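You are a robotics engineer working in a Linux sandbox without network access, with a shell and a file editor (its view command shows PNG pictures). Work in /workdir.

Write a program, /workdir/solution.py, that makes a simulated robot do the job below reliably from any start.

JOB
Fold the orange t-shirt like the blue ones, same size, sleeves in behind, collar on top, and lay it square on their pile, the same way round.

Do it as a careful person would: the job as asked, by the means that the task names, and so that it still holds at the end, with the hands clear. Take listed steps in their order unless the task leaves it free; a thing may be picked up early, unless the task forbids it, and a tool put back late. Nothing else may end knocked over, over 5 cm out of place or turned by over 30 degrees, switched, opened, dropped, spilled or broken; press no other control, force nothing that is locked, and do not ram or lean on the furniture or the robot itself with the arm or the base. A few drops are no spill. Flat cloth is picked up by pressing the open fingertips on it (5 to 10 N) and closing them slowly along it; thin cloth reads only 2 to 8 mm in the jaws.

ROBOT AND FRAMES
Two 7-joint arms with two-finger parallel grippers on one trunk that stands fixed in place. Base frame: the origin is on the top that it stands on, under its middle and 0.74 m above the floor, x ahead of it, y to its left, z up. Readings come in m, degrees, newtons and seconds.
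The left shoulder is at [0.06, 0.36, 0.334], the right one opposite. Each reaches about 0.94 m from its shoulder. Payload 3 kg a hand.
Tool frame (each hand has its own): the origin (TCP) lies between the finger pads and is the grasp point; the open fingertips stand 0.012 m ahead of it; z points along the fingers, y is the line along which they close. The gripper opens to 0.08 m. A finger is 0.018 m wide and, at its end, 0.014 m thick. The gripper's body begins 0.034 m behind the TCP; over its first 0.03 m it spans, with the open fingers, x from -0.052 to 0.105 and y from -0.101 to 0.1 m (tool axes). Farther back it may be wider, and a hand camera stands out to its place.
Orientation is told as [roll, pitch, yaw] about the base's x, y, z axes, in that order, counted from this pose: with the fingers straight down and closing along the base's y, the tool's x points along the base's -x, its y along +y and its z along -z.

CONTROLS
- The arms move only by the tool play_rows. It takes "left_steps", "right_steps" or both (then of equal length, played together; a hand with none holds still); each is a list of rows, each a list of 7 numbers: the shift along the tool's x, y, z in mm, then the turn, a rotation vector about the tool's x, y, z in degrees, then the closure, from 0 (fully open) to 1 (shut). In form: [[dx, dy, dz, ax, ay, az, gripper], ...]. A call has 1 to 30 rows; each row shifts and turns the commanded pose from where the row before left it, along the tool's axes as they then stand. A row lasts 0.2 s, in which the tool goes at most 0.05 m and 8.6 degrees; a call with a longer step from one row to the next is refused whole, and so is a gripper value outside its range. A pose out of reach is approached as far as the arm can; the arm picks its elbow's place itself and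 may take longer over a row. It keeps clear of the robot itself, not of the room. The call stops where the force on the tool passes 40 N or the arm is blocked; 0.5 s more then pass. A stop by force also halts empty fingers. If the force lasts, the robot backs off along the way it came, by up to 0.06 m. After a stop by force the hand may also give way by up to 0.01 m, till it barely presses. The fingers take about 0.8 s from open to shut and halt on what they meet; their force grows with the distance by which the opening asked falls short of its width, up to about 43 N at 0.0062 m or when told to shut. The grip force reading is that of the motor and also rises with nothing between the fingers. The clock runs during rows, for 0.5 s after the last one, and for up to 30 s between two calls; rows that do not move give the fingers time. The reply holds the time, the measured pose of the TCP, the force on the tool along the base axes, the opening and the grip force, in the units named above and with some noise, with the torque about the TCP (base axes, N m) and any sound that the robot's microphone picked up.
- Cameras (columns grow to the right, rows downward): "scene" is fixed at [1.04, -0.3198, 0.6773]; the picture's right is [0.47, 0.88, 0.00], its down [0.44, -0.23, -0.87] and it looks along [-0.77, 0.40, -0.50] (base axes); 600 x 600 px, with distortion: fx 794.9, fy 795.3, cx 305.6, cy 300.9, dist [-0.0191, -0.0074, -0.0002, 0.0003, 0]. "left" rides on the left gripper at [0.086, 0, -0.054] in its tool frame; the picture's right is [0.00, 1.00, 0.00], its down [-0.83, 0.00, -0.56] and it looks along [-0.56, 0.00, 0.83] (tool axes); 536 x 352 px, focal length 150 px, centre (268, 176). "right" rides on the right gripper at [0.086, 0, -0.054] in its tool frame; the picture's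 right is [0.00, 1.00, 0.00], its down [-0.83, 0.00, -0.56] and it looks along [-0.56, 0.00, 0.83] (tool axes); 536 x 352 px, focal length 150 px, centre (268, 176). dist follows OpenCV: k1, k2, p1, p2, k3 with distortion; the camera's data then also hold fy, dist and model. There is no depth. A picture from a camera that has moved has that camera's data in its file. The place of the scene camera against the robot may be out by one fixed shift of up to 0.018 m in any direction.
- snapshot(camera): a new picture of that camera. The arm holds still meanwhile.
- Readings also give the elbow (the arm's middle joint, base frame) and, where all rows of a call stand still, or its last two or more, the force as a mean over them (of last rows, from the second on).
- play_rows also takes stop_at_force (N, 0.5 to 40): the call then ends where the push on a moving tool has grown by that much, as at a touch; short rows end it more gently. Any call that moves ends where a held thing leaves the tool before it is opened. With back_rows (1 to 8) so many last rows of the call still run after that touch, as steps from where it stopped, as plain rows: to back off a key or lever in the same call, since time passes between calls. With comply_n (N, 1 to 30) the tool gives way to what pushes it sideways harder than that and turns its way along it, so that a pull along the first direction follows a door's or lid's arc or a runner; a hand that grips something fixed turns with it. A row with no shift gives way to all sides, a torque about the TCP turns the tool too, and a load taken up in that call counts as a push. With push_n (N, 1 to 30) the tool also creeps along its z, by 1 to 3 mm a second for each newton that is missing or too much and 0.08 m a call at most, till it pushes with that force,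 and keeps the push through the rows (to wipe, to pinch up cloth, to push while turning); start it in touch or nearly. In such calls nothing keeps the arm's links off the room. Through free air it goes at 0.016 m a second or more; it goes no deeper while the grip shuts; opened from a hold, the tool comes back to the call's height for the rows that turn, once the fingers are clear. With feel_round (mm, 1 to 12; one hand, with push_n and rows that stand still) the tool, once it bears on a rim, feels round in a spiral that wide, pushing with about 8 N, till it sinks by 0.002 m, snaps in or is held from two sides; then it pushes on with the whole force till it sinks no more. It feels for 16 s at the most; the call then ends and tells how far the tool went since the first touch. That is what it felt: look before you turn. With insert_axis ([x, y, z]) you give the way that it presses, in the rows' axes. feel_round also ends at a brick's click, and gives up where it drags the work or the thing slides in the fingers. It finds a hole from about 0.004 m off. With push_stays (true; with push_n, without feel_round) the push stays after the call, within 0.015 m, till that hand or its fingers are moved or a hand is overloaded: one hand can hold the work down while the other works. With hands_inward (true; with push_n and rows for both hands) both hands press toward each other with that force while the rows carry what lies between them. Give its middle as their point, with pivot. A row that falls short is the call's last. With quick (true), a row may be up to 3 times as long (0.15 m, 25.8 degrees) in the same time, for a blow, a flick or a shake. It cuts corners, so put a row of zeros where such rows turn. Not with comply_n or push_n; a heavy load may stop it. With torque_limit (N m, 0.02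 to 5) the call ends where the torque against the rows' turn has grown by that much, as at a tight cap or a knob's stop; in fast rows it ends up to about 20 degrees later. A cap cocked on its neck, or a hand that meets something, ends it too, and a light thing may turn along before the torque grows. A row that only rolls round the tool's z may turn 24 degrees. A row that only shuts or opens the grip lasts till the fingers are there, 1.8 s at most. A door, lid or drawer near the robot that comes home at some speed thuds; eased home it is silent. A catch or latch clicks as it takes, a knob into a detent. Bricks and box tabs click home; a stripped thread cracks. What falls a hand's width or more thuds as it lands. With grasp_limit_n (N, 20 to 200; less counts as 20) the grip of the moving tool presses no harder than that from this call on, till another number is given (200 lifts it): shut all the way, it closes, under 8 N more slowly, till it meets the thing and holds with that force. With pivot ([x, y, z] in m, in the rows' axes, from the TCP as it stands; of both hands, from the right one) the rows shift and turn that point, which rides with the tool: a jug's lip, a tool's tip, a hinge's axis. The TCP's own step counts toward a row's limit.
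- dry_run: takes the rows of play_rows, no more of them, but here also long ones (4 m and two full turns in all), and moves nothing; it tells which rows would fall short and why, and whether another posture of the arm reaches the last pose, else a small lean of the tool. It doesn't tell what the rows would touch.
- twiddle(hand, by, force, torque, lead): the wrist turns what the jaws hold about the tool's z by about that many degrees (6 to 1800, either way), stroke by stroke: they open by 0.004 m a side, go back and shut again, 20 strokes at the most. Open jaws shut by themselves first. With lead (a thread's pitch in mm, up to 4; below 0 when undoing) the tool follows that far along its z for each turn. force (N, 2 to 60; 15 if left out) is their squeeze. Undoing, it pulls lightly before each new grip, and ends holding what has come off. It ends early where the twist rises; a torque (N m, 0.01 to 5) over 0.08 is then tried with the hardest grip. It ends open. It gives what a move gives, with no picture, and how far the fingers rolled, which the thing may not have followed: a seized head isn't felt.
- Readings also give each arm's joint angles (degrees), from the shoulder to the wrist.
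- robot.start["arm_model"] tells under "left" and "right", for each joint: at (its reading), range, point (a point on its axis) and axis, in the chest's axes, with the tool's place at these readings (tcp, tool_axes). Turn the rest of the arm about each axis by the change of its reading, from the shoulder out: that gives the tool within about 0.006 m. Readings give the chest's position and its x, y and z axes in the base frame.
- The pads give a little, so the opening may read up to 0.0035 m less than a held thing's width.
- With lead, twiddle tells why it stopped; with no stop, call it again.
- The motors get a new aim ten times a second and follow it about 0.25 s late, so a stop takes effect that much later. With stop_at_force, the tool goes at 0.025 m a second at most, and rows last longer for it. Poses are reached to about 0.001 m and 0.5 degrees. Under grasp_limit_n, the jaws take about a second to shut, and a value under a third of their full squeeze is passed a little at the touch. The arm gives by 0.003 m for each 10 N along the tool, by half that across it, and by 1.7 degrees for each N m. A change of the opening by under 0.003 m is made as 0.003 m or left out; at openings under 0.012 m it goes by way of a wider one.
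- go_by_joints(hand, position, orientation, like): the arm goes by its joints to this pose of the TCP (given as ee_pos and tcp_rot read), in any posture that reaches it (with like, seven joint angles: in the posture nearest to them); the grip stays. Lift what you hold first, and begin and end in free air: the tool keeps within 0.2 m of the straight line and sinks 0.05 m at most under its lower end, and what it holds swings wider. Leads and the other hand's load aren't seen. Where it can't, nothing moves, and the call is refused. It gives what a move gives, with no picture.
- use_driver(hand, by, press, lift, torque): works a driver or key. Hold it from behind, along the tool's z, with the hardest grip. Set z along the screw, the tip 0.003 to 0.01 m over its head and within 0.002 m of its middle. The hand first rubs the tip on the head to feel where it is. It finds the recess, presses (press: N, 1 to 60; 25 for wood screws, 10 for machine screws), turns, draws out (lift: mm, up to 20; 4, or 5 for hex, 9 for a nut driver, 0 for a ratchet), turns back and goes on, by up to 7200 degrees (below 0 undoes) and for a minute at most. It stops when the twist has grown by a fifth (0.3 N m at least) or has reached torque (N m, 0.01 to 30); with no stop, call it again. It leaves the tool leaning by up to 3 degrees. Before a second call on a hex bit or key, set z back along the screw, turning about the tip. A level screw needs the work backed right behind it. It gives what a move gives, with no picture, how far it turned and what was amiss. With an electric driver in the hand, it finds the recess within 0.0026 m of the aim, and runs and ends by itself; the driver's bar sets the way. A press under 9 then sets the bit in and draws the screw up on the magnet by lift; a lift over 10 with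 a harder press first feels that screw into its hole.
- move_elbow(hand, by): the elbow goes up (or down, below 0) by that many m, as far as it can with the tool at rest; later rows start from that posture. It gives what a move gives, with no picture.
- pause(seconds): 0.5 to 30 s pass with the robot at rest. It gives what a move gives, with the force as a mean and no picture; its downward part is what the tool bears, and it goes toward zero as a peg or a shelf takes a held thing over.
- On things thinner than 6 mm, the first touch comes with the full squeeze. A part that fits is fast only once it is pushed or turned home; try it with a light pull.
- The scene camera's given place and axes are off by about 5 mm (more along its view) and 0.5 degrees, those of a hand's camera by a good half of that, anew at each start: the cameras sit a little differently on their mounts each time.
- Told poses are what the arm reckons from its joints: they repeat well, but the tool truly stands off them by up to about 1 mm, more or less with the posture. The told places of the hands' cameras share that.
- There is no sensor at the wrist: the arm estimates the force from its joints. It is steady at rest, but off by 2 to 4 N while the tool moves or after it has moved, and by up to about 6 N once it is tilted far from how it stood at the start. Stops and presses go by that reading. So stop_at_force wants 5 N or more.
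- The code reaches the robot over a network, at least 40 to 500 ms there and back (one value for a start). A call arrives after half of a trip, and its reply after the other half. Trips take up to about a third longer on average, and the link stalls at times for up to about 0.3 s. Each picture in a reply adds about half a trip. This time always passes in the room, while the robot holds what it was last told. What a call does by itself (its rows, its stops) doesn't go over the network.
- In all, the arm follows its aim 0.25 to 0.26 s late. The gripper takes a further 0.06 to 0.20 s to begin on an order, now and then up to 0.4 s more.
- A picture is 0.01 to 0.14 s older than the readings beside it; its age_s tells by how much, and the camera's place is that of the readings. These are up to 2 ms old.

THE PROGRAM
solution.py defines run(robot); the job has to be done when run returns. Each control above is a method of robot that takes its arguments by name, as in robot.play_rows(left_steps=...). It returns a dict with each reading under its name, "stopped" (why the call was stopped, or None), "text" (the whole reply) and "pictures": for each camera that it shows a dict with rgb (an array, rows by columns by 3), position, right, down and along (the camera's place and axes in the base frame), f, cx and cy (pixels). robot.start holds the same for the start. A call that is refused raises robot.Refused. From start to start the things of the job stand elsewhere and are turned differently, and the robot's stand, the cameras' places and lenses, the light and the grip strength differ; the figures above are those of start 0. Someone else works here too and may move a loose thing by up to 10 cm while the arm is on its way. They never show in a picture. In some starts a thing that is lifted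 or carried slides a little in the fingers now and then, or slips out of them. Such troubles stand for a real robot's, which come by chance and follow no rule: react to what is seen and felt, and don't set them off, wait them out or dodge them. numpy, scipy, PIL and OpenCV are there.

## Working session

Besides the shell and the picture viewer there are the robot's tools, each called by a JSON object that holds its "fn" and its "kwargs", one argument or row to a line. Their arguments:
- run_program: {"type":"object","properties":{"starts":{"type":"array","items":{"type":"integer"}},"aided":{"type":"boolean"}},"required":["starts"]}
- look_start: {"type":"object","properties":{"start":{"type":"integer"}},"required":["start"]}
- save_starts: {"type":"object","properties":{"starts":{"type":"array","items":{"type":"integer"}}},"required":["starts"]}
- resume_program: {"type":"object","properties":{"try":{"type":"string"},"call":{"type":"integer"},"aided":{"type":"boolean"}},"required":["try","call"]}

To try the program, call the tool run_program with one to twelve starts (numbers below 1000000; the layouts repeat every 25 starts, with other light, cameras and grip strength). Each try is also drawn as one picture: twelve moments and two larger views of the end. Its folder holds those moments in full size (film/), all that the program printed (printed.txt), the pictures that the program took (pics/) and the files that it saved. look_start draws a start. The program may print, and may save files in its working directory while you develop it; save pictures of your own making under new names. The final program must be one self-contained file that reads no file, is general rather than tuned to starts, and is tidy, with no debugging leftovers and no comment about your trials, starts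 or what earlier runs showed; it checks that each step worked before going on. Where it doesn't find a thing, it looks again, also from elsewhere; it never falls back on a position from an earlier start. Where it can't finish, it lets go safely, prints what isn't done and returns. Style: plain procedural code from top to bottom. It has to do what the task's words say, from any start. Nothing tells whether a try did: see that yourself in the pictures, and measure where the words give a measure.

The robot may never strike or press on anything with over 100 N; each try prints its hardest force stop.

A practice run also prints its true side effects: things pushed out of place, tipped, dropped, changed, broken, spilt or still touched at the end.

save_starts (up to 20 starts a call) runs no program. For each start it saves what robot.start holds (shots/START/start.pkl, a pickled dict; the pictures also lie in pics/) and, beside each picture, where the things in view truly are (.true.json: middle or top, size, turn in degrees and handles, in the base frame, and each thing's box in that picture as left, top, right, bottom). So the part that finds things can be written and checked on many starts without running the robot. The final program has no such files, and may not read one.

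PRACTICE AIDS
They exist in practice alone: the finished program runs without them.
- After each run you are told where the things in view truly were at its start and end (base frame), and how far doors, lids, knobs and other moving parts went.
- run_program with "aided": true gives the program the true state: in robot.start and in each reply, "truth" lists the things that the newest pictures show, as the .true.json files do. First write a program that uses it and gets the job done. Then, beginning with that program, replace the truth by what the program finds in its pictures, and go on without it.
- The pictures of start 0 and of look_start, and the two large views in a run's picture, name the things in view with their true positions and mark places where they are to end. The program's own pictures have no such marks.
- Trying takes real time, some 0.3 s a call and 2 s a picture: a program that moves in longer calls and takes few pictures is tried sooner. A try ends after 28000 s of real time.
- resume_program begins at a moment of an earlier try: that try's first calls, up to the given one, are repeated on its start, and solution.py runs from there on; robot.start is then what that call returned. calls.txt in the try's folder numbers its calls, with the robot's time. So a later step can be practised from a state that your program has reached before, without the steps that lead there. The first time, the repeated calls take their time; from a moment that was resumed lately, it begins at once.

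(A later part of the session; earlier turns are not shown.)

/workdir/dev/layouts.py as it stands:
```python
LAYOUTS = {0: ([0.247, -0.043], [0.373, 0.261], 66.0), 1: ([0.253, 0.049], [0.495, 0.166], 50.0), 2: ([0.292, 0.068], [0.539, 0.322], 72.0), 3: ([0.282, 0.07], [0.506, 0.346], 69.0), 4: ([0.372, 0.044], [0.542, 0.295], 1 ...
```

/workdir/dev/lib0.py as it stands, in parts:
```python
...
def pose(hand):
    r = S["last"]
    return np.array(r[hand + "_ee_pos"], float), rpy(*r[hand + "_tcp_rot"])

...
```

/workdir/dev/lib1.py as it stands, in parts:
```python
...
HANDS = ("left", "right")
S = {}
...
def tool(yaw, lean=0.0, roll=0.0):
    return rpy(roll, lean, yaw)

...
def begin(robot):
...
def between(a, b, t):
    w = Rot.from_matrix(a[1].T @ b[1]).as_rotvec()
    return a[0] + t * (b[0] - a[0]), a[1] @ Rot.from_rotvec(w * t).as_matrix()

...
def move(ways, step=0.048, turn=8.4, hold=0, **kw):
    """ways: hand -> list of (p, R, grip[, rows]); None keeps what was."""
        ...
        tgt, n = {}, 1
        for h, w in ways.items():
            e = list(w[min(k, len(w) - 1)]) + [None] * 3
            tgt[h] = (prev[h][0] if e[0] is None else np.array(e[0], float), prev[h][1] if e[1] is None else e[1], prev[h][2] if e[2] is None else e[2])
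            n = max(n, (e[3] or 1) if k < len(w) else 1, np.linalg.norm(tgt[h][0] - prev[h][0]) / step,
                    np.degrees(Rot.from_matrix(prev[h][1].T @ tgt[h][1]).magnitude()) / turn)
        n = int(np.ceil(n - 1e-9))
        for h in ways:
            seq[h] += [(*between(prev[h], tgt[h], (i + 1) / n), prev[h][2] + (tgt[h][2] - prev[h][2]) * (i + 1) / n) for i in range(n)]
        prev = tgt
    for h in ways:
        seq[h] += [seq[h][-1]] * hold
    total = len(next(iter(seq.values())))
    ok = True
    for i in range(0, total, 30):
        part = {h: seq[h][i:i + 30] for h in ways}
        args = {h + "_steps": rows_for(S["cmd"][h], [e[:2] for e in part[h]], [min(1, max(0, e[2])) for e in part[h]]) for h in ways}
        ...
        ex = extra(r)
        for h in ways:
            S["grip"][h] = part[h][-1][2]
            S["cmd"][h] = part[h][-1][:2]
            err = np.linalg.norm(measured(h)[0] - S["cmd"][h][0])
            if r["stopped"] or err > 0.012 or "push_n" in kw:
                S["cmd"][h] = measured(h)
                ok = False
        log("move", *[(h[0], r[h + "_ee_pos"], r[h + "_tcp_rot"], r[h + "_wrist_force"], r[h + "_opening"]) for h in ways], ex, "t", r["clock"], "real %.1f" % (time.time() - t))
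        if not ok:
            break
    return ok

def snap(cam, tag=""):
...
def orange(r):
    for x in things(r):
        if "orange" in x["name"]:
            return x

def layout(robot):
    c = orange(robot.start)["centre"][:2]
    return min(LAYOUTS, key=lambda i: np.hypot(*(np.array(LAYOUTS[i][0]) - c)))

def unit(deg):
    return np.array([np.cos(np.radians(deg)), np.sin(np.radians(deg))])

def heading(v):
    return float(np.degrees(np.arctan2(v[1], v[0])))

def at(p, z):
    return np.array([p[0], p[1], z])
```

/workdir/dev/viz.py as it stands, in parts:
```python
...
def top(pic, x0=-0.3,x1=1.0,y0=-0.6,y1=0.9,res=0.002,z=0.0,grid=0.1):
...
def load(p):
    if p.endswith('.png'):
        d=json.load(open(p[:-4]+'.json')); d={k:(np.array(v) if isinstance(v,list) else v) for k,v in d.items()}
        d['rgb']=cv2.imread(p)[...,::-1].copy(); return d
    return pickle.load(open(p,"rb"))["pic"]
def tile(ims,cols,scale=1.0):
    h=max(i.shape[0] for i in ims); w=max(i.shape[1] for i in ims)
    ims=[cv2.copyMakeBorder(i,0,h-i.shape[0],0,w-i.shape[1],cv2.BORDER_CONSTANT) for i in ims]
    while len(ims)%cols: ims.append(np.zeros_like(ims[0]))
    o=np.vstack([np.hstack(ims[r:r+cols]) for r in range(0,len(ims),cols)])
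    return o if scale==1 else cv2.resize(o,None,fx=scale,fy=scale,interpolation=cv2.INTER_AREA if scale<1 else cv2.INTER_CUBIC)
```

{"fn": "run_program", "kwargs": {
  "starts": [7,13,4,14,2,10],
  "aided": true
}}

```text
start 7: the program ran to its end; ended at 34 s after 18 calls; force stops 0; side effects: none; picture: runs/008_start7/film.png
truly, at the start (base frame, m): orange t-shirt middle [0.428, 0.144, 0.026], its own corners (two of the hem, then the upper outer ends) [[0.416, 0.159, 0.001], [0.417, 0.092, 0.001], [0.417, 0.05, 0.005], [0.408, 0.241, 0.001]], the middle of its top edge [0.371, 0.045, 0.001], 24% lying open; folded blue t-shirt middle [0.665, 0.395, 0.031], turned 38.0 degrees; folded blue t-shirt middle [0.669, 0.412, 0.01], turned 35.0 degrees
truly, at the end (base frame, m): orange t-shirt middle [0.252, -0.022, 0.026], its own corners (two of the hem, then the upper outer ends) [[0.247, 0.178, 0.002], [0.239, -0.049, 0.002], [0.261, -0.148, 0.001], [0.226, 0.119, 0.01]], the middle of its top edge [0.21, -0.114, 0.014], 24% lying open

start 13: the program ran to its end; ended at 34 s after 18 calls; force stops 0; side effects: none; picture: runs/008_start13/film.png
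truly, at the start (base frame, m): orange t-shirt middle [0.424, 0.089, 0.026], its own corners (two of the hem, then the upper outer ends) [[0.419, 0.107, 0.001], [0.391, 0.047, 0.001], [0.373, 0.008, 0.005], [0.448, 0.184, 0.001]], the middle of its top edge [0.329, 0.024, 0.001], 24% lying open; folded blue t-shirt middle [0.619, 0.354, 0.031], turned 40.0 degrees; folded blue t-shirt middle [0.622, 0.37, 0.01], turned 37.0 degrees
truly, at the end (base frame, m): orange t-shirt middle [0.248, 0.065, 0.026], its own corners (two of the hem, then the upper outer ends) [[0.294, 0.236, 0.003], [0.245, 0.033, 0.001], [0.219, -0.115, 0.007], [0.222, 0.19, 0.054]], the middle of its top edge [0.222, -0.032, 0.036], 21% lying open

start 4: the program ran to its end; ended at 41 s after 19 calls; force stops 0; side effects: none; picture: runs/008_start4/film.png
truly, at the start (base frame, m): orange t-shirt middle [0.372, 0.044, 0.026], its own corners (two of the hem, then the upper outer ends) [[0.368, 0.062, 0.001], [0.339, 0.002, 0.001], [0.322, -0.036, 0.005], [0.396, 0.14, 0.001]], the middle of its top edge [0.277, -0.021, 0.001], 24% lying open; folded blue t-shirt middle [0.542, 0.295, 0.031], turned 17.0 degrees; folded blue t-shirt middle [0.544, 0.303, 0.01], turned 14.0 degrees
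truly, at the end (base frame, m): orange t-shirt middle [0.335, 0.025, 0.013], its own corners (two of the hem, then the upper outer ends) [[0.451, 0.21, 0.025], [0.531, 0.003, 0.002], [0.325, -0.099, 0.001], [0.297, 0.107, 0.018]], the middle of its top edge [0.239, -0.103, 0.002], 53% lying open; folded blue t-shirt middle [0.542, 0.295, 0.031], turned 17.0 degrees; folded blue t-shirt middle [0.544, 0.303, 0.01], turned 14.0 degrees

start 14: the program ran to its end; ended at 28 s after 18 calls; force stops 1, the hardest at 40 N; side effects: pressed on fence east with the arm or base; picture: runs/008_start14/film.png
truly, at the start (base frame, m): orange t-shirt middle [0.375, 0.05, 0.026], its own corners (two of the hem, then the upper outer ends) [[0.369, 0.068, 0.001], [0.346, 0.005, 0.001], [0.332, -0.034, 0.005], [0.389, 0.148, 0.001]], the middle of its top edge [0.287, -0.023, 0.001], 24% lying open; folded blue t-shirt middle [0.59, 0.297, 0.031], turned 45.0 degrees; folded blue t-shirt middle [0.589, 0.311, 0.01], turned 43.0 degrees
truly, at the end (base frame, m): orange t-shirt middle [0.266, 0.061, 0.016], its own corners (two of the hem, then the upper outer ends) [[0.271, 0.25, 0.002], [0.209, 0.016, 0.002], [0.266, -0.121, 0.005], [0.36, 0.2, 0.014]], the middle of its top edge [0.264, -0.023, 0.037], 32% lying open

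start 2: the program ran to its end; ended at 31 s after 18 calls; force stops 0; side effects: none; picture: runs/008_start2/film.png
truly, at the start (base frame, m): orange t-shirt middle [0.292, 0.068, 0.026], its own corners (two of the hem, then the upper outer ends) [[0.285, 0.086, 0.001], [0.264, 0.023, 0.001], [0.251, -0.018, 0.005], [0.303, 0.166, 0.001]], the middle of its top edge [0.205, -0.008, 0.001], 24% lying open; folded blue t-shirt middle [0.539, 0.322, 0.031], turned 72.0 degrees; folded blue t-shirt middle [0.534, 0.335, 0.01], turned 70.0 degrees
truly, at the end (base frame, m): orange t-shirt middle [0.326, 0.061, 0.012], its own corners (two of the hem, then the upper outer ends) [[0.416, 0.258, 0.012], [0.515, -0.007, 0.002], [0.358, -0.091, 0.002], [0.24, 0.218, 0.008]], the middle of its top edge [0.235, 0.001, 0.002], 58% lying open; folded blue t-shirt middle [0.539, 0.322, 0.031], turned 72.0 degrees; folded blue t-shirt middle [0.534, 0.335, 0.01], turned 70.0 degrees

start 10: the program ran to its end; ended at 30 s after 18 calls; force stops 0; side effects: none; picture: runs/008_start10/film.png
truly, at the start (base frame, m): orange t-shirt middle [0.379, 0.113, 0.026], its own corners (two of the hem, then the upper outer ends) [[0.368, 0.128, 0.001], [0.366, 0.061, 0.001], [0.365, 0.019, 0.005], [0.362, 0.21, 0.001]], the middle of its top edge [0.319, 0.015, 0.001], 24% lying open; folded blue t-shirt middle [0.531, 0.388, 0.031], turned 56.0 degrees; folded blue t-shirt middle [0.521, 0.397, 0.01], turned 53.0 degrees
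truly, at the end (base frame, m): orange t-shirt middle [0.32, 0.066, 0.011], its own corners (two of the hem, then the upper outer ends) [[0.44, 0.223, 0.005], [0.495, -0.01, 0.002], [0.354, -0.092, 0.001], [0.22, 0.238, 0.003]], the middle of its top edge [0.243, -0.002, 0.01], 56% lying open; folded blue t-shirt middle [0.531, 0.388, 0.031], turned 56.0 degrees; folded blue t-shirt middle [0.521, 0.397, 0.01], turned 53.0 degrees
```

```bash
cd /workdir/dev; cut -c1-330 ../runs/008_start14/log.txt; echo; grep move ../runs/008_start2/log.txt | cut -c1-330; python3 -c "
from viz import *
ims=[];ims2=[]
for s in (7,13,14,4,2,10):
    f=glob.glob(f'../runs/008_start{s}/v*right_flat.pkl')[0]
    im=top(load(f),x0=0.05,x1=0.65,y0=-0.25,y1=0.4,res=0.00125); cv2.putText(im,str(s),(50,50),0,1,(255,0,255),2); ims.append(im)
    f=glob.glob(f'../runs/008_start{s}/v*scene_taut.pkl')[0]
    ims2.append(cv2.resize(load(f)['rgb'][...,::-1],(260,260)))
cv2.imwrite('../my/a.png',np.vstack([tile(ims,3)[:,:1560],tile(ims2,6)]))
"
```

```text
move ('l', [0.3885, 0.1549, 0.0141], [0.1, 0.2, -104.2], [-1.2, 0.4, 3.6], 0.059) ('r', [0.2908, -0.0516, 0.0126], [0.0, 0.2, 65.7], [-0.4, 0.2, 0.5], 0.06) ['stops so far: 1, the hardest at 40 N', 'stopped in row 20 (right hand): the force on the tool passed its limit at 40 N (the readings are from after the stop); the commande
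move ('l', [0.3886, 0.1549, 0.0142], [0.1, 0.2, -104.2], [-1.1, 0.4, 3.3], 0.0051) ('r', [0.2907, -0.0514, 0.0124], [0.0, 0.1, 65.8], [-0.5, 0.2, 0.5], 0.0034) ['stops so far: 1, the hardest at 40 N'] t 8.7 real 28.3
TRUTH held {'top_z': 0.07, 'own_corners': [[0.369, 0.068, 0.001], [0.346, 0.005, 0.001], [0.332, -0.035, 0.005], [0.386, 0.148, 0.005]], 'lies_open': 0.22, 'neck': [0.288, -0.024, 0.001]}
TRUTH held {'top_z': 0.07, 'own_corners': [[0.369, 0.068, 0.001], [0.346, 0.005, 0.001], [0.332, -0.035, 0.005], [0.386, 0.148, 0.005]], 'lies_open': 0.22, 'neck': [0.288, -0.024, 0.001]}
move ('l', [0.329, 0.1613, 0.45], [-0.1, -0.3, -89.9], [-2.8, 0.1, -0.5], 0.0051) ('r', [0.3298, -0.0611, 0.4508], [-0.2, -0.3, 90.0], [0.0, -0.7, -0.6], 0.0034) ['stops so far: 1, the hardest at 40 N'] t 11.8 real 24.0
TRUTH up {'top_z': 0.476, 'own_corners': [[0.27, 0.19, 0.197], [0.3, -0.009, 0.095], [0.353, -0.052, 0.275], [0.329, 0.154, 0.44]], 'lies_open': 0.17, 'neck': [0.317, -0.043, 0.433]}
move ('l', [0.3295, 0.1708, 0.4497], [-0.1, -0.3, -89.9], [-4.2, -0.9, 1.7], 0.0051) ('r', [0.3303, -0.0707, 0.4497], [-0.2, -0.2, 90.0], [-0.4, 0.6, -0.7], 0.0034) ['stops so far: 1, the hardest at 40 N'] t 13.3 real 9.0
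move ('l', [0.329, 0.1779, 0.4505], [-0.1, -0.3, -89.9], [-1.3, -0.6, 1.0], 0.0051) ('r', [0.3298, -0.078, 0.4502], [-0.2, -0.2, 90.0], [-0.8, 1.5, -0.4], 0.0034) ['stops so far: 1, the hardest at 40 N'] t 14.5 real 8.7
move ('l', [0.3288, 0.1843, 0.4503], [-0.1, -0.3, -89.9], [-1.6, -1.7, -0.4], 0.0051) ('r', [0.3304, -0.0844, 0.4501], [-0.2, -0.2, 90.0], [-0.5, 1.8, -1.3], 0.0034) ['stops so far: 1, the hardest at 40 N'] t 15.7 real 10.5
move ('l', [0.3291, 0.1912, 0.4499], [-0.1, -0.3, -89.9], [-2.8, 0.5, 1.3], 0.0051) ('r', [0.3296, -0.0912, 0.4496], [-0.2, -0.2, 90.0], [-1.2, 1.3, -0.3], 0.0034) ['stops so far: 1, the hardest at 40 N'] t 17.0 real 8.7
move ('l', [0.3285, 0.1987, 0.4493], [-0.1, -0.3, -89.9], [-2.7, -2.1, 1.2], 0.0051) ('r', [0.3301, -0.0983, 0.4498], [-0.2, -0.2, 90.0], [-0.3, 2.8, -0.9], 0.0034) ['stops so far: 1, the hardest at 40 N'] t 18.2 real 8.4
move ('l', [0.3289, 0.205, 0.45], [0.0, -0.3, -90.0], [-1.1, -4.3, 1.6], 0.0051) ('r', [0.3294, -0.1049, 0.4505], [-0.2, -0.3, 90.0], [0.5, 4.3, -0.5], 0.0034) ['stops so far: 1, the hardest at 40 N'] t 19.4 real 7.9
TRUTH taut {'top_z': 0.473, 'own_corners': [[0.358, 0.216, 0.19], [0.322, -0.025, 0.093], [0.355, -0.094, 0.276], [0.328, 0.197, 0.44]], 'lies_open': 0.12, 'neck': [0.327, -0.071, 0.44]}
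TRUTH taut {'top_z': 0.473, 'own_corners': [[0.36, 0.213, 0.19], [0.321, -0.025, 0.093], [0.353, -0.095, 0.277], [0.328, 0.197, 0.44]], 'lies_open': 0.13, 'neck': [0.327, -0.071, 0.44]}
move ('l', [0.2349, 0.1998, 0.4286], [-0.6, 0.7, -89.8], [-2.4, -4.5, 1.1], 0.0051) ('r', [0.2356, -0.1022, 0.4332], [-0.3, -0.3, 89.7], [-0.2, 3.0, -0.8], 0.0034) ['the left forearm leant on something, up to 312 N', 'hardest press of base, trunk or arm so far: 303 N', 'stops so far: 2, the hardest at 40 N', 'stopped in row 5 (l
move ('l', [0.2992, 0.4491, 0.3502], [0.1, -0.3, -30.1], [-2.2, 0.0, 2.8], 0.0481) ('r', [0.2994, 0.0494, 0.3999], [-0.3, 24.5, 29.9], [-0.6, -0.9, -1.1], 0.08) ['the left forearm leant on something, up to 38 N', 'hardest press of base, trunk or arm so far: 303 N', 'stops so far: 2, the hardest at 40 N'] t 27.4 real 22.5
TRUTH flat {'top_z': 0.071, 'own_corners': [[0.271, 0.25, 0.002], [0.209, 0.016, 0.002], [0.266, -0.121, 0.005], [0.36, 0.2, 0.014]], 'lies_open': 0.32, 'neck': [0.264, -0.023, 0.037]}
TRUTH flat {'top_z': 0.071, 'own_corners': [[0.271, 0.25, 0.002], [0.209, 0.016, 0.002], [0.266, -0.121, 0.005], [0.36, 0.2, 0.014]], 'lies_open': 0.32, 'neck': [0.264, -0.023, 0.037]}

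move ('l', [0.3016, 0.173, 0.0153], [0.3, 0.1, -102.8], [-1.0, 0.4, -1.2], 0.0592) ('r', [0.2108, -0.0352, 0.0158], [-0.1, -0.1, 67.2], [-1.8, -0.7, -0.6], 0.0592) [] t 4.6 real 9.0
move ('l', [0.3013, 0.1728, 0.0154], [0.1, 0.0, -102.8], [-0.2, 0.6, -1.3], 0.0053) ('r', [0.2108, -0.0351, 0.0159], [-0.1, -0.1, 67.2], [-1.7, -0.7, -0.3], 0.0042) [] t 12.1 real 57.5
move ('l', [0.33, 0.1601, 0.45], [0.0, 0.0, -89.9], [-1.2, 0.1, -2.2], 0.0053) ('r', [0.3301, -0.0605, 0.4501], [-0.1, 0.1, 90.2], [-0.2, 1.5, 0.8], 0.0038) [] t 15.1 real 27.0
move ('l', [0.3299, 0.1695, 0.4499], [0.1, 0.0, -89.9], [0.8, -0.5, -2.1], 0.0053) ('r', [0.3297, -0.07, 0.4503], [-0.1, 0.2, 90.1], [-1.1, 0.4, -0.4], 0.0038) [] t 16.5 real 9.4
move ('l', [0.3297, 0.1769, 0.4501], [0.1, 0.0, -89.9], [0.1, 0.5, -1.6], 0.0053) ('r', [0.3297, -0.0772, 0.4498], [-0.1, 0.1, 90.1], [-0.8, 1.1, -1.0], 0.0038) [] t 17.7 real 8.2
move ('l', [0.3295, 0.1841, 0.4508], [0.1, 0.0, -89.9], [0.5, -0.2, -2.7], 0.0053) ('r', [0.3298, -0.0843, 0.4502], [-0.1, 0.1, 90.1], [-1.6, 1.9, -0.5], 0.0038) [] t 18.9 real 7.8
move ('l', [0.3302, 0.1908, 0.4506], [0.1, 0.0, -89.9], [1.0, -2.6, -0.9], 0.0053) ('r', [0.3297, -0.0909, 0.4506], [-0.1, 0.1, 90.1], [-2.0, 1.3, -1.0], 0.0038) [] t 20.2 real 7.7
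move ('l', [0.33, 0.1976, 0.4501], [0.1, 0.0, -89.9], [1.4, -3.9, -0.9], 0.0053) ('r', [0.3295, -0.0982, 0.4505], [-0.1, 0.1, 90.1], [-3.1, 3.4, -0.7], 0.0038) [] t 21.4 real 8.9
move ('l', [0.3297, 0.2046, 0.4504], [0.2, 0.0, -89.9], [1.2, -6.0, 0.1], 0.0053) ('r', [0.3296, -0.1047, 0.4501], [-0.1, 0.1, 90.1], [-1.2, 4.8, 0.5], 0.0038) [] t 22.6 real 9.9
move ('l', [0.2644, 0.1996, 0.1284], [0.2, 0.0, -89.9], [1.3, -3.0, -3.2], 0.0053) ('r', [0.2413, -0.1008, 0.1065], [-0.2, 0.1, 90.1], [-1.6, 3.9, 1.7], 0.0038) ['left hand out of reach, approached as far as the arm can: row 18 (row 18: joint 4 at its end (1 is at the shoulder); short by 0.032 m and 0.0 degrees)'] t 28.4 real 39
move ('l', [0.2637, 0.2, 0.1282], [-0.1, 0.0, -89.9], [1.5, -0.3, -2.7], 0.0483) ('r', [0.2172, -0.1083, 0.1098], [0.0, -0.4, 90.1], [-0.4, 0.3, 1.0], 0.0479) ['left hand out of reach, approached as far as the arm can: row 4 (row 4: joint 4 at its end (1 is at the shoulder); short by 0.032 m and 0.0 degrees)'] t 30.4 real 11.3
```

View /workdir/my/a.png

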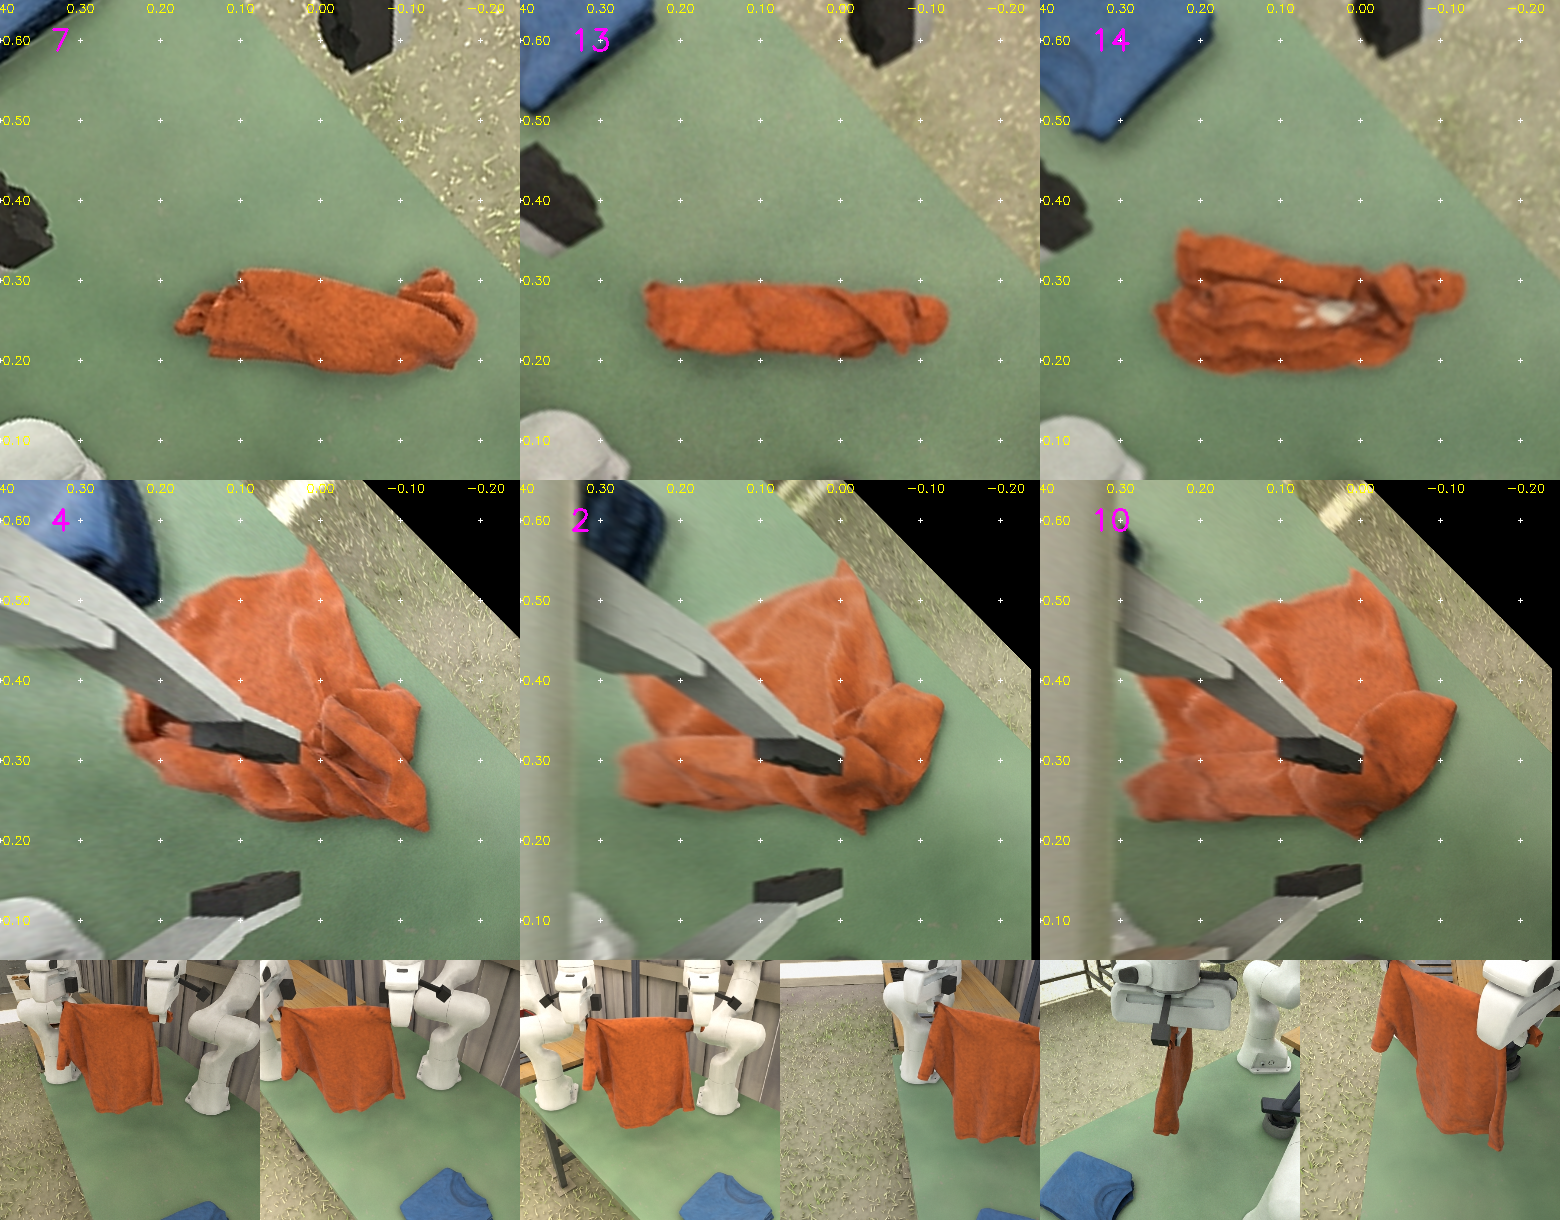

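```bash
cd /workdir/dev; for s in 7 13; do grep move ../runs/008_start$s/log.txt | tail -2 | cut -c150-600; done; python3 - <<'EOF'
import re
s=open('lib1.py').read()
s=s.replace('''            seq[h] += [(*between(prev[h], tgt[h], (i + 1) / n), prev[h][2] + (tgt[h][2] - prev[h][2]) * (i + 1) / n) for i in range(n)]''','''            seq[h] += [(*between(prev[h], tgt[h], (i + 1) / n), prev[h][2] + (tgt[h][2] - prev[h][2]) * (i + 1) / n) for i in range(n)]''')
s=s.replace('''r[h + "_opening"]) for h in ways], ex,''','''r[h + "_opening"]) for h in ways], "elb %.2f" % (r["left_elbow"][1] - r["left_elbow"][0]), ex,''')
s+='''
SHOULDER = {"left": np.array([0.06, 0.36, 0.334]), "right": np.array([0.06, -0.36, 0.334])}

def arm_margin(hand, p, R):
    """How far (m) the arm is from its limits with the tool at this pose."""
    flange = np.asarray(p) - 0.207 * R[:, 2] - SHOULDER[hand]
    out = np.array([flange[0], flange[1], 0.0]) / np.hypot(flange[0], flange[1])
    side = out - (out @ R[:, 2]) * R[:, 2]
    wrist = flange - 0.088 * side / np.linalg.norm(side)
    d = np.linalg.norm(wrist)
    bend = np.arccos(np.clip((0.3266 ** 2 + d * d - 0.3928 ** 2) / (2 * 0.3266 * d), -1, 1))
    elbow = 0.3266 * np.sin(np.arctan2(wrist @ out, wrist[2]) - bend)
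    return min(d - 0.245, 0.695 - d, elbow + 0.14)

def reach(hand, p, yaw):
    """Tool axes at p with this yaw, leaning no more than the arm needs."""
    out = np.asarray(p)[:2] - SHOULDER[hand][:2]
    axis = np.array([-out[1], out[0], 0.0]) / np.linalg.norm(out)
    sign = 1 if np.linalg.norm(out) < 0.55 else -1
    for lean in range(0, 46):
        R = Rot.from_rotvec(axis * np.radians(sign * lean)).as_matrix() @ tool(yaw)
        if arm_margin(hand, p, R) >= 0:
            break
    return R

def W(hand, p, z, yaw, grip=None, rows=None):
    return (at(p, z), reach(hand, at(p, z), yaw), grip, rows)

def uv(u, v):
    return u * unit(45) + v * unit(135)
'''
open('lib1.py','w').write(s)
EOF
python3 - <<'EOF'
import sys; sys.path.insert(0,'/workdir/dev')
from lib1 import *
for z in (0.015,0.1,0.2,0.3,0.45,0.6):
    print(z,[ (r, int(round(np.degrees(np.arccos(-reach('left',np.array([0.06+r,0.36,z]),0)[2,2]))))) for r in (0.18,0.22,0.26,0.3,0.34,0.38,0.7,0.75,0.8,0.85,0.9)])
EOF
cat > e6.py <<'EOF'
def run(robot):
    begin(robot)
    i = layout(robot)
    t = orange(robot.start)
    oc = np.array(t["own_corners"])[:, :2]
    ang = heading(oc[3] - oc[2]) - heading(np.array([0.254 - 0.211, 0.055 + 0.131]))
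    M = np.array([unit(ang), unit(ang + 90)]).T
    f = lambda p: oc[3] + M @ (np.array(p) - [0.254, 0.055])
    PL, PR = f([0.252, 0.070]), f([0.172, -0.150])
    RL, RR = tool(-100 + ang), tool(70 + ang)
    zp = 0.015
    move({"left": [(at(PL, 0.2), RL, 0.25), (at(PL, 0.04), RL), (at(PL, zp), RL, None, 2)], "right": [(at(PR, 0.2), RR, 0.25), (at(PR, 0.04), RR), (at(PR, zp), RR)]})
    move({h: [(None, None, 1.0)] for h in HANDS})
    uc, d = 0.33, 0.148
    back = i in (13, 14, 10)
    path = [(-0.33, 0.42), (-0.36, 0.36), (-0.25, 0.27), (-0.02, 0.03)] if back else [(-0.08, 0.42), (0.0, 0.36), (-0.1, 0.27), (-0.35, 0.03)]
    move({"left": [(at(PL, 0.2), None), W("left", uv(uc + 0.11, -0.2), 0.42, -135)] + [W("left", uv(uc + d, v), z, -135) for v, z in path[:1]],
          "right": [(at(PR, 0.2), None), W("right", uv(uc - 0.11, -0.2), 0.42, 45)] + [W("right", uv(uc - d, v), z, 45) for v, z in path[:1]]}, hold=3)
    snap("scene", "taut")
    move({"left": [W("left", uv(uc + d, v), z, -135) for v, z in path], "right": [W("right", uv(uc - d, v), z, 45) for v, z in path]}, step=0.035)
    v = path[-1][0]
    move({h: [(None, None, 0.4)] for h in HANDS})
    move({"left": [W("left", uv(uc + d + 0.02, v), 0.12, -135), W("left", [0.45, 0.45], 0.35, -90)], "right": [W("right", uv(uc - d - 0.02, v), 0.12, 45), ([0.33, 0.05, 0.36], tool(45, 30), 0)]})
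    snap("right", "flat"); snap("scene", "flat")
EOF
cat layouts.py lib1.py e6.py > ../solution.py
```

```text
.9], 0.0039) ['the left forearm leant on something, up to 61 N', 'hardest press of base, trunk or arm so far: 43 N', 'stops so far: 1', 'stopped in row 5 (left hand): the arm was blocked (forearm on something outside); the commanded pose is now the measured one'] t 26.7 real 17.5
, 0.0801) ['hardest press of base, trunk or arm so far: 43 N', 'stops so far: 1'] t 33.4 real 21.3
0.3], 0.004) ['the left forearm leant on something, up to 125 N', 'hardest press of base, trunk or arm so far: 119 N', 'stops so far: 1', 'stopped in row 5 (left hand): the arm was blocked (forearm on something outside); the commanded pose is now the measured one'] t 27.6 real 16.6
 -1.0], 0.0799) ['hardest press of base, trunk or arm so far: 119 N', 'stops so far: 1'] t 33.2 real 21.0
0.015 [(0.18, 35), (0.22, 25), (0.26, 15), (0.3, 3), (0.34, 0), (0.38, 0), (0.7, 0), (0.75, 0), (0.8, 9), (0.85, 31), (0.9, 45)]
0.1 [(0.18, 40), (0.22, 30), (0.26, 20), (0.3, 9), (0.34, 0), (0.38, 0), (0.7, 0), (0.75, 0), (0.8, 6), (0.85, 22), (0.9, 45)]
0.2 [(0.18, 36), (0.22, 25), (0.26, 15), (0.3, 6), (0.34, 0), (0.38, 0), (0.7, 0), (0.75, 0), (0.8, 6), (0.85, 21), (0.9, 44)]
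0.3 [(0.18, 38), (0.22, 28), (0.26, 18), (0.3, 7), (0.34, 0), (0.38, 0), (0.7, 0), (0.75, 0), (0.8, 10), (0.85, 25), (0.9, 44)]
0.45 [(0.18, 42), (0.22, 31), (0.26, 21), (0.3, 11), (0.34, 0), (0.38, 0), (0.7, 0), (0.75, 11), (0.8, 23), (0.85, 37), (0.9, 45)]
0.6 [(0.18, 29), (0.22, 19), (0.26, 9), (0.3, 0), (0.34, 0), (0.38, 0), (0.7, 21), (0.75, 31), (0.8, 43), (0.85, 45), (0.9, 45)]
```

{"fn": "run_program", "kwargs": {
  "starts": [7,13,15,10],
  "aided": true
}}

```text
start 7: the program ran to its end; ended at 20 s after 9 calls; force stops 0; side effects: none; picture: runs/009_start7/film.png
truly, at the start (base frame, m): orange t-shirt middle [0.428, 0.144, 0.026], its own corners (two of the hem, then the upper outer ends) [[0.416, 0.159, 0.001], [0.417, 0.092, 0.001], [0.417, 0.05, 0.005], [0.408, 0.241, 0.001]], the middle of its top edge [0.371, 0.045, 0.001], 24% lying open; folded blue t-shirt middle [0.665, 0.395, 0.031], turned 38.0 degrees; folded blue t-shirt middle [0.669, 0.412, 0.01], turned 35.0 degrees
truly, at the end (base frame, m): orange t-shirt middle [0.401, 0.041, 0.01], its own corners (two of the hem, then the upper outer ends) [[0.462, 0.241, 0.002], [0.169, 0.157, 0.003], [0.301, -0.016, 0.025], [0.568, 0.082, 0.001]], the middle of its top edge [0.394, -0.09, 0.028], 63% lying open; folded blue t-shirt middle [0.665, 0.395, 0.031], turned 38.0 degrees; folded blue t-shirt middle [0.669, 0.412, 0.01], turned 35.0 degrees

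start 13: the program ran to its end; ended at 20 s after 9 calls; force stops 0; side effects: none; picture: runs/009_start13/film.png
truly, at the start (base frame, m): orange t-shirt middle [0.424, 0.089, 0.026], its own corners (two of the hem, then the upper outer ends) [[0.419, 0.107, 0.001], [0.391, 0.047, 0.001], [0.373, 0.008, 0.005], [0.448, 0.184, 0.001]], the middle of its top edge [0.329, 0.024, 0.001], 24% lying open; folded blue t-shirt middle [0.619, 0.354, 0.031], turned 40.0 degrees; folded blue t-shirt middle [0.622, 0.37, 0.01], turned 37.0 degrees
truly, at the end (base frame, m): orange t-shirt middle [0.33, 0.126, 0.011], its own corners (two of the hem, then the upper outer ends) [[0.52, 0.176, 0.002], [0.41, -0.04, 0.002], [0.277, -0.004, 0.002], [0.35, 0.323, 0.001]], the middle of its top edge [0.175, 0.159, 0.002], 67% lying open; folded blue t-shirt middle [0.619, 0.354, 0.031], turned 40.0 degrees; folded blue t-shirt middle [0.622, 0.37, 0.01], turned 37.0 degrees

start 15: the program ran to its end; ended at 20 s after 9 calls; force stops 0; side effects: none; picture: runs/009_start15/film.png
truly, at the start (base frame, m): orange t-shirt middle [0.331, 0.115, 0.026], its own corners (two of the hem, then the upper outer ends) [[0.323, 0.132, 0.001], [0.309, 0.067, 0.001], [0.301, 0.025, 0.005], [0.332, 0.214, 0.001]], the middle of its top edge [0.255, 0.03, 0.001], 24% lying open; folded blue t-shirt middle [0.529, 0.412, 0.031], turned 72.0 degrees; folded blue t-shirt middle [0.524, 0.425, 0.01], turned 69.0 degrees
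truly, at the end (base frame, m): orange t-shirt middle [0.403, 0.042, 0.008], its own corners (two of the hem, then the upper outer ends) [[0.451, 0.249, 0.002], [0.174, 0.157, 0.004], [0.273, -0.032, 0.025], [0.57, 0.096, 0.004]], the middle of its top edge [0.411, -0.079, 0.021], 68% lying open; folded blue t-shirt middle [0.529, 0.412, 0.031], turned 72.0 degrees; folded blue t-shirt middle [0.524, 0.425, 0.01], turned 69.0 degrees

start 10: the program ran to its end; ended at 18 s after 9 calls; force stops 0; side effects: none; picture: runs/009_start10/film.png
truly, at the start (base frame, m): orange t-shirt middle [0.379, 0.113, 0.026], its own corners (two of the hem, then the upper outer ends) [[0.368, 0.128, 0.001], [0.366, 0.061, 0.001], [0.365, 0.019, 0.005], [0.362, 0.21, 0.001]], the middle of its top edge [0.319, 0.015, 0.001], 24% lying open; folded blue t-shirt middle [0.531, 0.388, 0.031], turned 56.0 degrees; folded blue t-shirt middle [0.521, 0.397, 0.01], turned 53.0 degrees
truly, at the end (base frame, m): orange t-shirt middle [0.33, 0.126, 0.01], its own corners (two of the hem, then the upper outer ends) [[0.534, 0.183, 0.012], [0.409, -0.042, 0.001], [0.262, 0.002, 0.001], [0.343, 0.322, 0.001]], the middle of its top edge [0.173, 0.157, 0.002], 68% lying open; folded blue t-shirt middle [0.531, 0.388, 0.031], turned 56.0 degrees; folded blue t-shirt middle [0.521, 0.397, 0.01], turned 53.0 degrees
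```

```bash
cd /workdir/dev; grep move ../runs/009_start7/log.txt | cut -c1-330; python3 -c "
from viz import *
ims=[]
for s in (7,15,13,10):
    f=glob.glob(f'../runs/009_start{s}/v*right_flat.pkl')[0]
    im=top(load(f),x0=0.08,x1=0.63,y0=-0.2,y1=0.42,res=0.0009); cv2.putText(im,str(s),(50,50),0,1,(255,0,255),2); ims.append(im)
cv2.imwrite('../my/a.png',tile(ims,2))
"
```

```text
move ('l', [0.4018, 0.2543, 0.0151], [-0.1, 0.1, -84.3], [0.2, 0.0, 1.7], 0.0591) ('r', [0.3849, 0.0218, 0.0147], [0.0, 0.1, 85.7], [0.0, 1.8, -1.8], 0.0591) elb 0.07 [] t 4.1 real 5.7
move ('l', [0.4018, 0.2543, 0.0154], [-0.1, 0.0, -84.2], [0.0, -0.5, 1.7], 0.0039) ('r', [0.385, 0.0217, 0.015], [-0.1, 0.1, 85.7], [0.1, 1.8, -1.7], 0.0036) elb 0.07 [] t 6.3 real 12.6
move ('l', [0.394, 0.2811, 0.4197], [0.0, 0.2, -134.9], [1.2, -3.6, 0.2], 0.0039) ('r', [0.1852, 0.0729, 0.42], [0.0, 0.0, 45.1], [3.5, 2.2, -1.0], 0.0036) elb 0.49 [] t 10.6 real 27.6
move ('l', [0.5851, 0.0904, 0.0299], [0.2, 0.1, -134.8], [-0.8, -0.6, 0.2], 0.0039) ('r', [0.3752, -0.1182, 0.0303], [0.0, 0.0, 45.1], [1.8, 0.9, -1.2], 0.0036) elb -0.05 [] t 15.4 real 26.3
move ('l', [0.5856, 0.0913, 0.0295], [0.1, 0.1, -134.7], [-0.4, -0.1, -0.4], 0.0483) ('r', [0.3758, -0.119, 0.0302], [0.0, 0.0, 45.1], [1.3, -0.4, -1.3], 0.0477) elb -0.05 [] t 16.7 real 7.5
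move ('l', [0.4491, 0.45, 0.3501], [0.0, -0.1, -90.0], [0.3, 0.3, -0.2], 0.0483) ('r', [0.3292, 0.0501, 0.3603], [0.0, 30.0, 45.0], [0.5, 1.8, -1.4], 0.0798) elb 0.42 [] t 19.8 real 7.4
```

View /workdir/my/a.png

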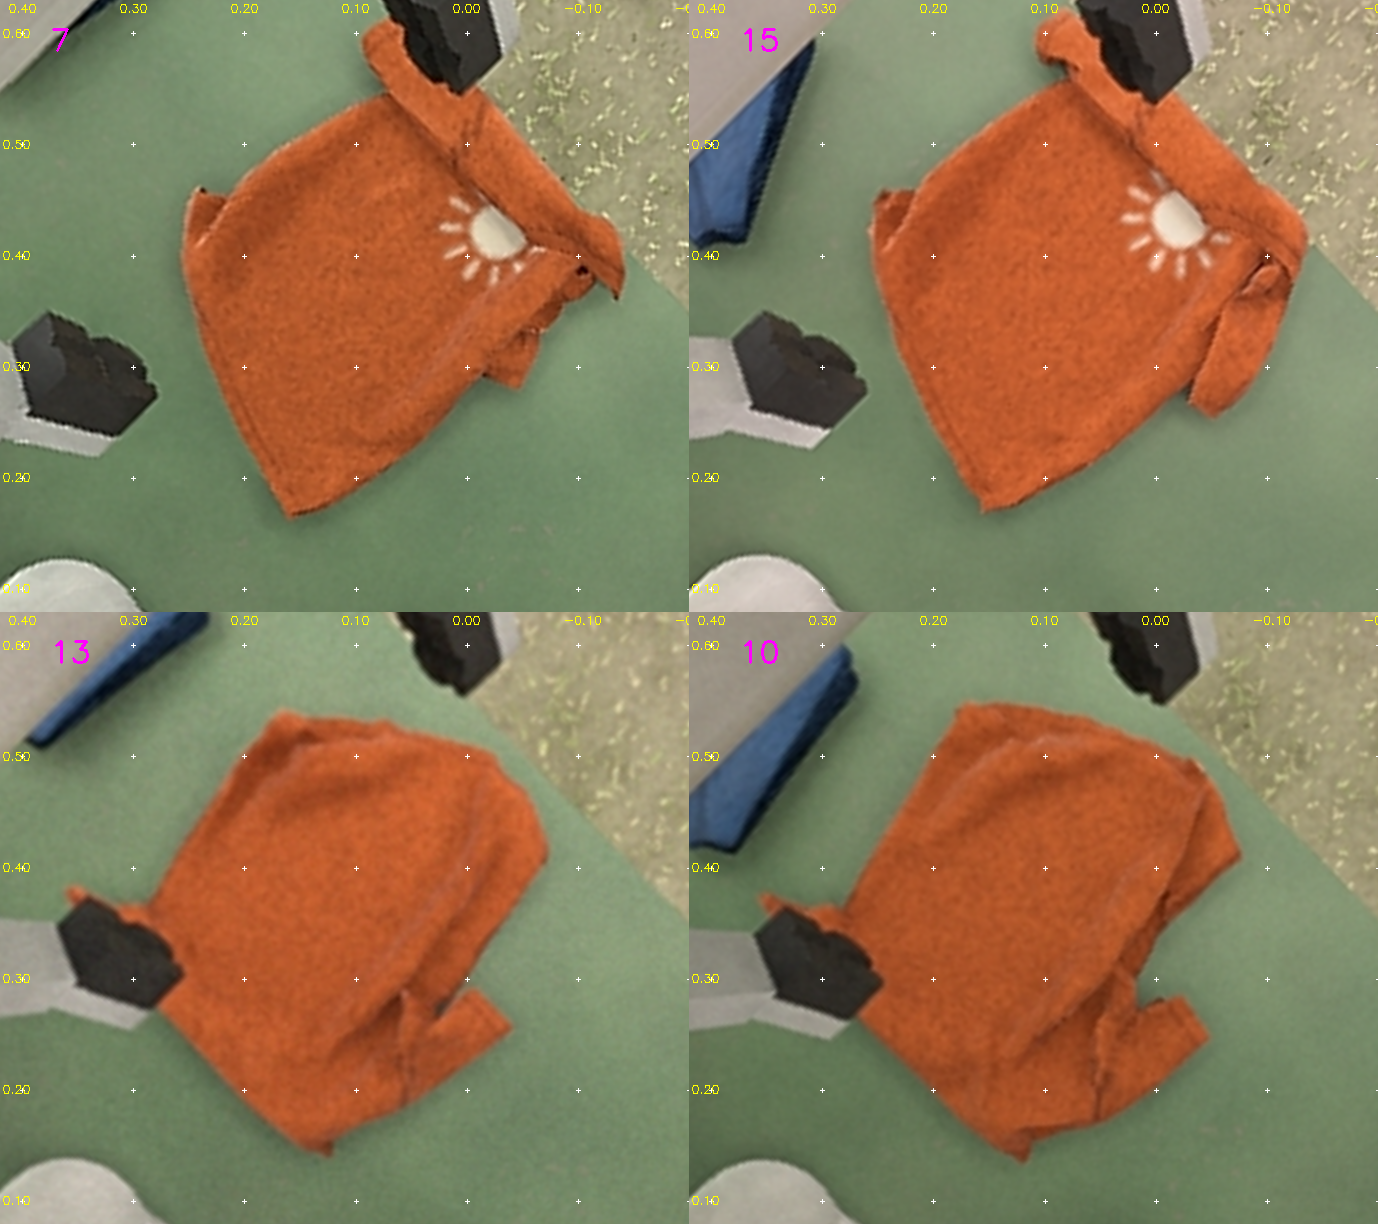

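```bash
cd /workdir/dev; cat >> lib1.py <<'EOF'

def pinch(spots, width=0.05, z=0.0135, over=0.08):
    """spots: hand -> (xy, yaw)"""
    g = 1 - width / 0.08
    ways = {}
    for h, (p, yaw) in spots.items():
        R = reach(h, at(p, z), yaw)
        top = max(over, min(S["cmd"][h][0][2], 0.2))
        ways[h] = [(at(p, top), reach(h, at(p, top), yaw), g), (at(p, z + 0.025), R), (at(p, z), R, None, 2)]
    move(ways)
    move({h: [(None, None, 1.0)] for h in spots})
    return {h: S["last"][h + "_opening"] for h in spots}

def release(hands, width=0.05):
    move({h: [(None, None, 1 - width / 0.08)] for h in hands})

def look(c, tag, z=0.36, yaw=45):
    p = np.array(c) - 0.04 * unit(yaw)
    move({"left": [(at(S["cmd"]["left"][0], 0.12), None), W("left", [0.48, 0.48], 0.3, -90)], "right": [(at(S["cmd"]["right"][0], 0.12), None), (at(p, z), tool(yaw, 20), 0)]})
    return snap("right", tag)
EOF
cat > e7.py <<'EOF'
def run(robot):
    begin(robot)
    pinch({"left": ([0.445, 0.228], -150), "right": ([0.188, 0.150], 20)})
    uc, d = 0.36, 0.137
    path = [(-0.08, 0.42), (0.02, 0.36), (-0.08, 0.27), (-0.34, 0.02)]
    up = [(-0.1, 0.25), (-0.15, 0.44)]
    move({"left": [W("left", uv(uc + d, v), z, -135) for v, z in up], "right": [W("right", uv(uc - d, v), z, 45) for v, z in up]}, hold=3)
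    snap("scene", "taut")
    move({"left": [W("left", uv(uc + d, v), z, -135) for v, z in path], "right": [W("right", uv(uc - d, v), z, 45) for v, z in path]}, step=0.035)
    release(HANDS)
    look(uv(uc, -0.17), "flat")
EOF
cat layouts.py lib1.py e7.py > ../solution.py
cat > show.py <<'EOF'
import sys
from viz import *
# usage: show.py out cols res cx cy half files...
out,cols,res,cx,cy,half=sys.argv[1],int(sys.argv[2]),*map(float,sys.argv[3:7])
ims=[]
n=int(round(2*half/res))
for f in sys.argv[7:]:
    p=load(f)
    if 'scene' in f or 'raw' in f: 
        im=p['rgb'][...,::-1]; im=cv2.resize(im,(n,int(n*im.shape[0]/im.shape[1])),interpolation=cv2.INTER_AREA)
    else: im=top(p,x0=cx-half,x1=cx+half,y0=cy-half,y1=cy+half,res=res)
    im=np.ascontiguousarray(im); cv2.putText(im,f.split('runs/')[-1].replace('.pkl',''),(40,30),0,0.5,(255,255,255),1); ims.append(im)
cv2.imwrite(out,tile(ims,cols))
EOF
```

```text
(no output)
```

{"fn": "resume_program", "kwargs": {
  "try": "runs/009_start7",
  "call": 9,
  "aided": true
}}

```text
start 7: the program ran to its end; ended at 49 s after 8 calls; force stops 0; side effects: none; picture: runs/010_start7/film.png
truly, at the start (base frame, m): orange t-shirt middle [0.428, 0.144, 0.026], its own corners (two of the hem, then the upper outer ends) [[0.416, 0.159, 0.001], [0.417, 0.092, 0.001], [0.417, 0.05, 0.005], [0.408, 0.241, 0.001]], the middle of its top edge [0.371, 0.045, 0.001], 24% lying open; folded blue t-shirt middle [0.665, 0.395, 0.031], turned 38.0 degrees; folded blue t-shirt middle [0.669, 0.412, 0.01], turned 35.0 degrees
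truly, at the end (base frame, m): orange t-shirt middle [0.373, 0.142, 0.008], its own corners (two of the hem, then the upper outer ends) [[0.633, 0.087, 0.021], [0.411, -0.109, 0.018], [0.175, 0.149, 0.037], [0.384, 0.313, 0.023]], the middle of its top edge [0.318, 0.212, 0.003], 75% lying open; folded blue t-shirt middle [0.665, 0.395, 0.031], turned 38.0 degrees; folded blue t-shirt middle [0.669, 0.412, 0.01], turned 35.0 degrees
```

```bash
cd /workdir/dev; cut -c1-300 ../runs/010_start7/log.txt; python3 show.py ../my/a.png 2 0.0009 0.38 0.13 0.32 ../runs/010_start7/v*.pkl
```

```text
move ('l', [0.4461, 0.2274, 0.0144], [0.1, 0.1, -150.0], [-0.7, -1.0, 2.0], 0.0483) ('r', [0.1897, 0.1504, 0.0144], [-0.4, 0.0, 20.0], [2.8, 2.0, 1.2], 0.0498) elb 0.03 [] t 23.9 real 4.5
move ('l', [0.4465, 0.2271, 0.0146], [0.3, 0.3, -149.9], [1.4, -0.9, 2.4], 0.0045) ('r', [0.1895, 0.1509, 0.0145], [0.0, -0.5, 20.1], [1.7, 1.2, 1.9], 0.0048) elb 0.04 [] t 29.6 real 25.4
move ('l', [0.4575, 0.2456, 0.4397], [0.1, 0.1, -135.1], [0.8, -0.7, 0.3], 0.0042) ('r', [0.2638, 0.0521, 0.4389], [-0.3, -0.3, 45.0], [1.1, 1.8, -0.3], 0.0048) elb 0.41 [] t 33.2 real 18.9
TRUTH taut {'top_z': 0.45, 'own_corners': [[0.476, 0.261, 0.433], [0.253, 0.044, 0.434], [0.215, 0.043, 0.091], [0.453, 0.264, 0.119]], 'lies_open': 0.13, 'neck': [0.357, 0.16, 0.033]}
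move ('l', [0.5932, 0.1111, 0.0208], [0.0, 0.1, -135.0], [-0.5, 0.1, 0.5], 0.0045) ('r', [0.3985, -0.0824, 0.0198], [0.0, 0.0, 45.1], [-0.6, 2.7, -1.1], 0.0048) elb -0.06 [] t 38.6 real 22.5
move ('l', [0.5927, 0.1113, 0.0204], [0.0, 0.0, -135.1], [0.6, -0.2, -0.7], 0.0501) ('r', [0.3986, -0.083, 0.0202], [-0.1, -0.1, 45.0], [-0.4, 2.1, -0.9], 0.0501) elb -0.06 [] t 44.4 real 21.5
move ('l', [0.4815, 0.4798, 0.2994], [0.3, -0.2, -90.0], [0.2, -1.3, -2.0], 0.0501) ('r', [0.346, 0.1058, 0.3595], [-0.1, 20.0, 44.9], [0.7, 0.8, 0.0], 0.0801) elb 0.39 [] t 48.3 real 8.7
TRUTH flat {'top_z': 0.041, 'own_corners': [[0.633, 0.087, 0.021], [0.411, -0.109, 0.018], [0.175, 0.149, 0.037], [0.384, 0.313, 0.023]], 'lies_open': 0.75, 'neck': [0.318, 0.212, 0.003]}
```

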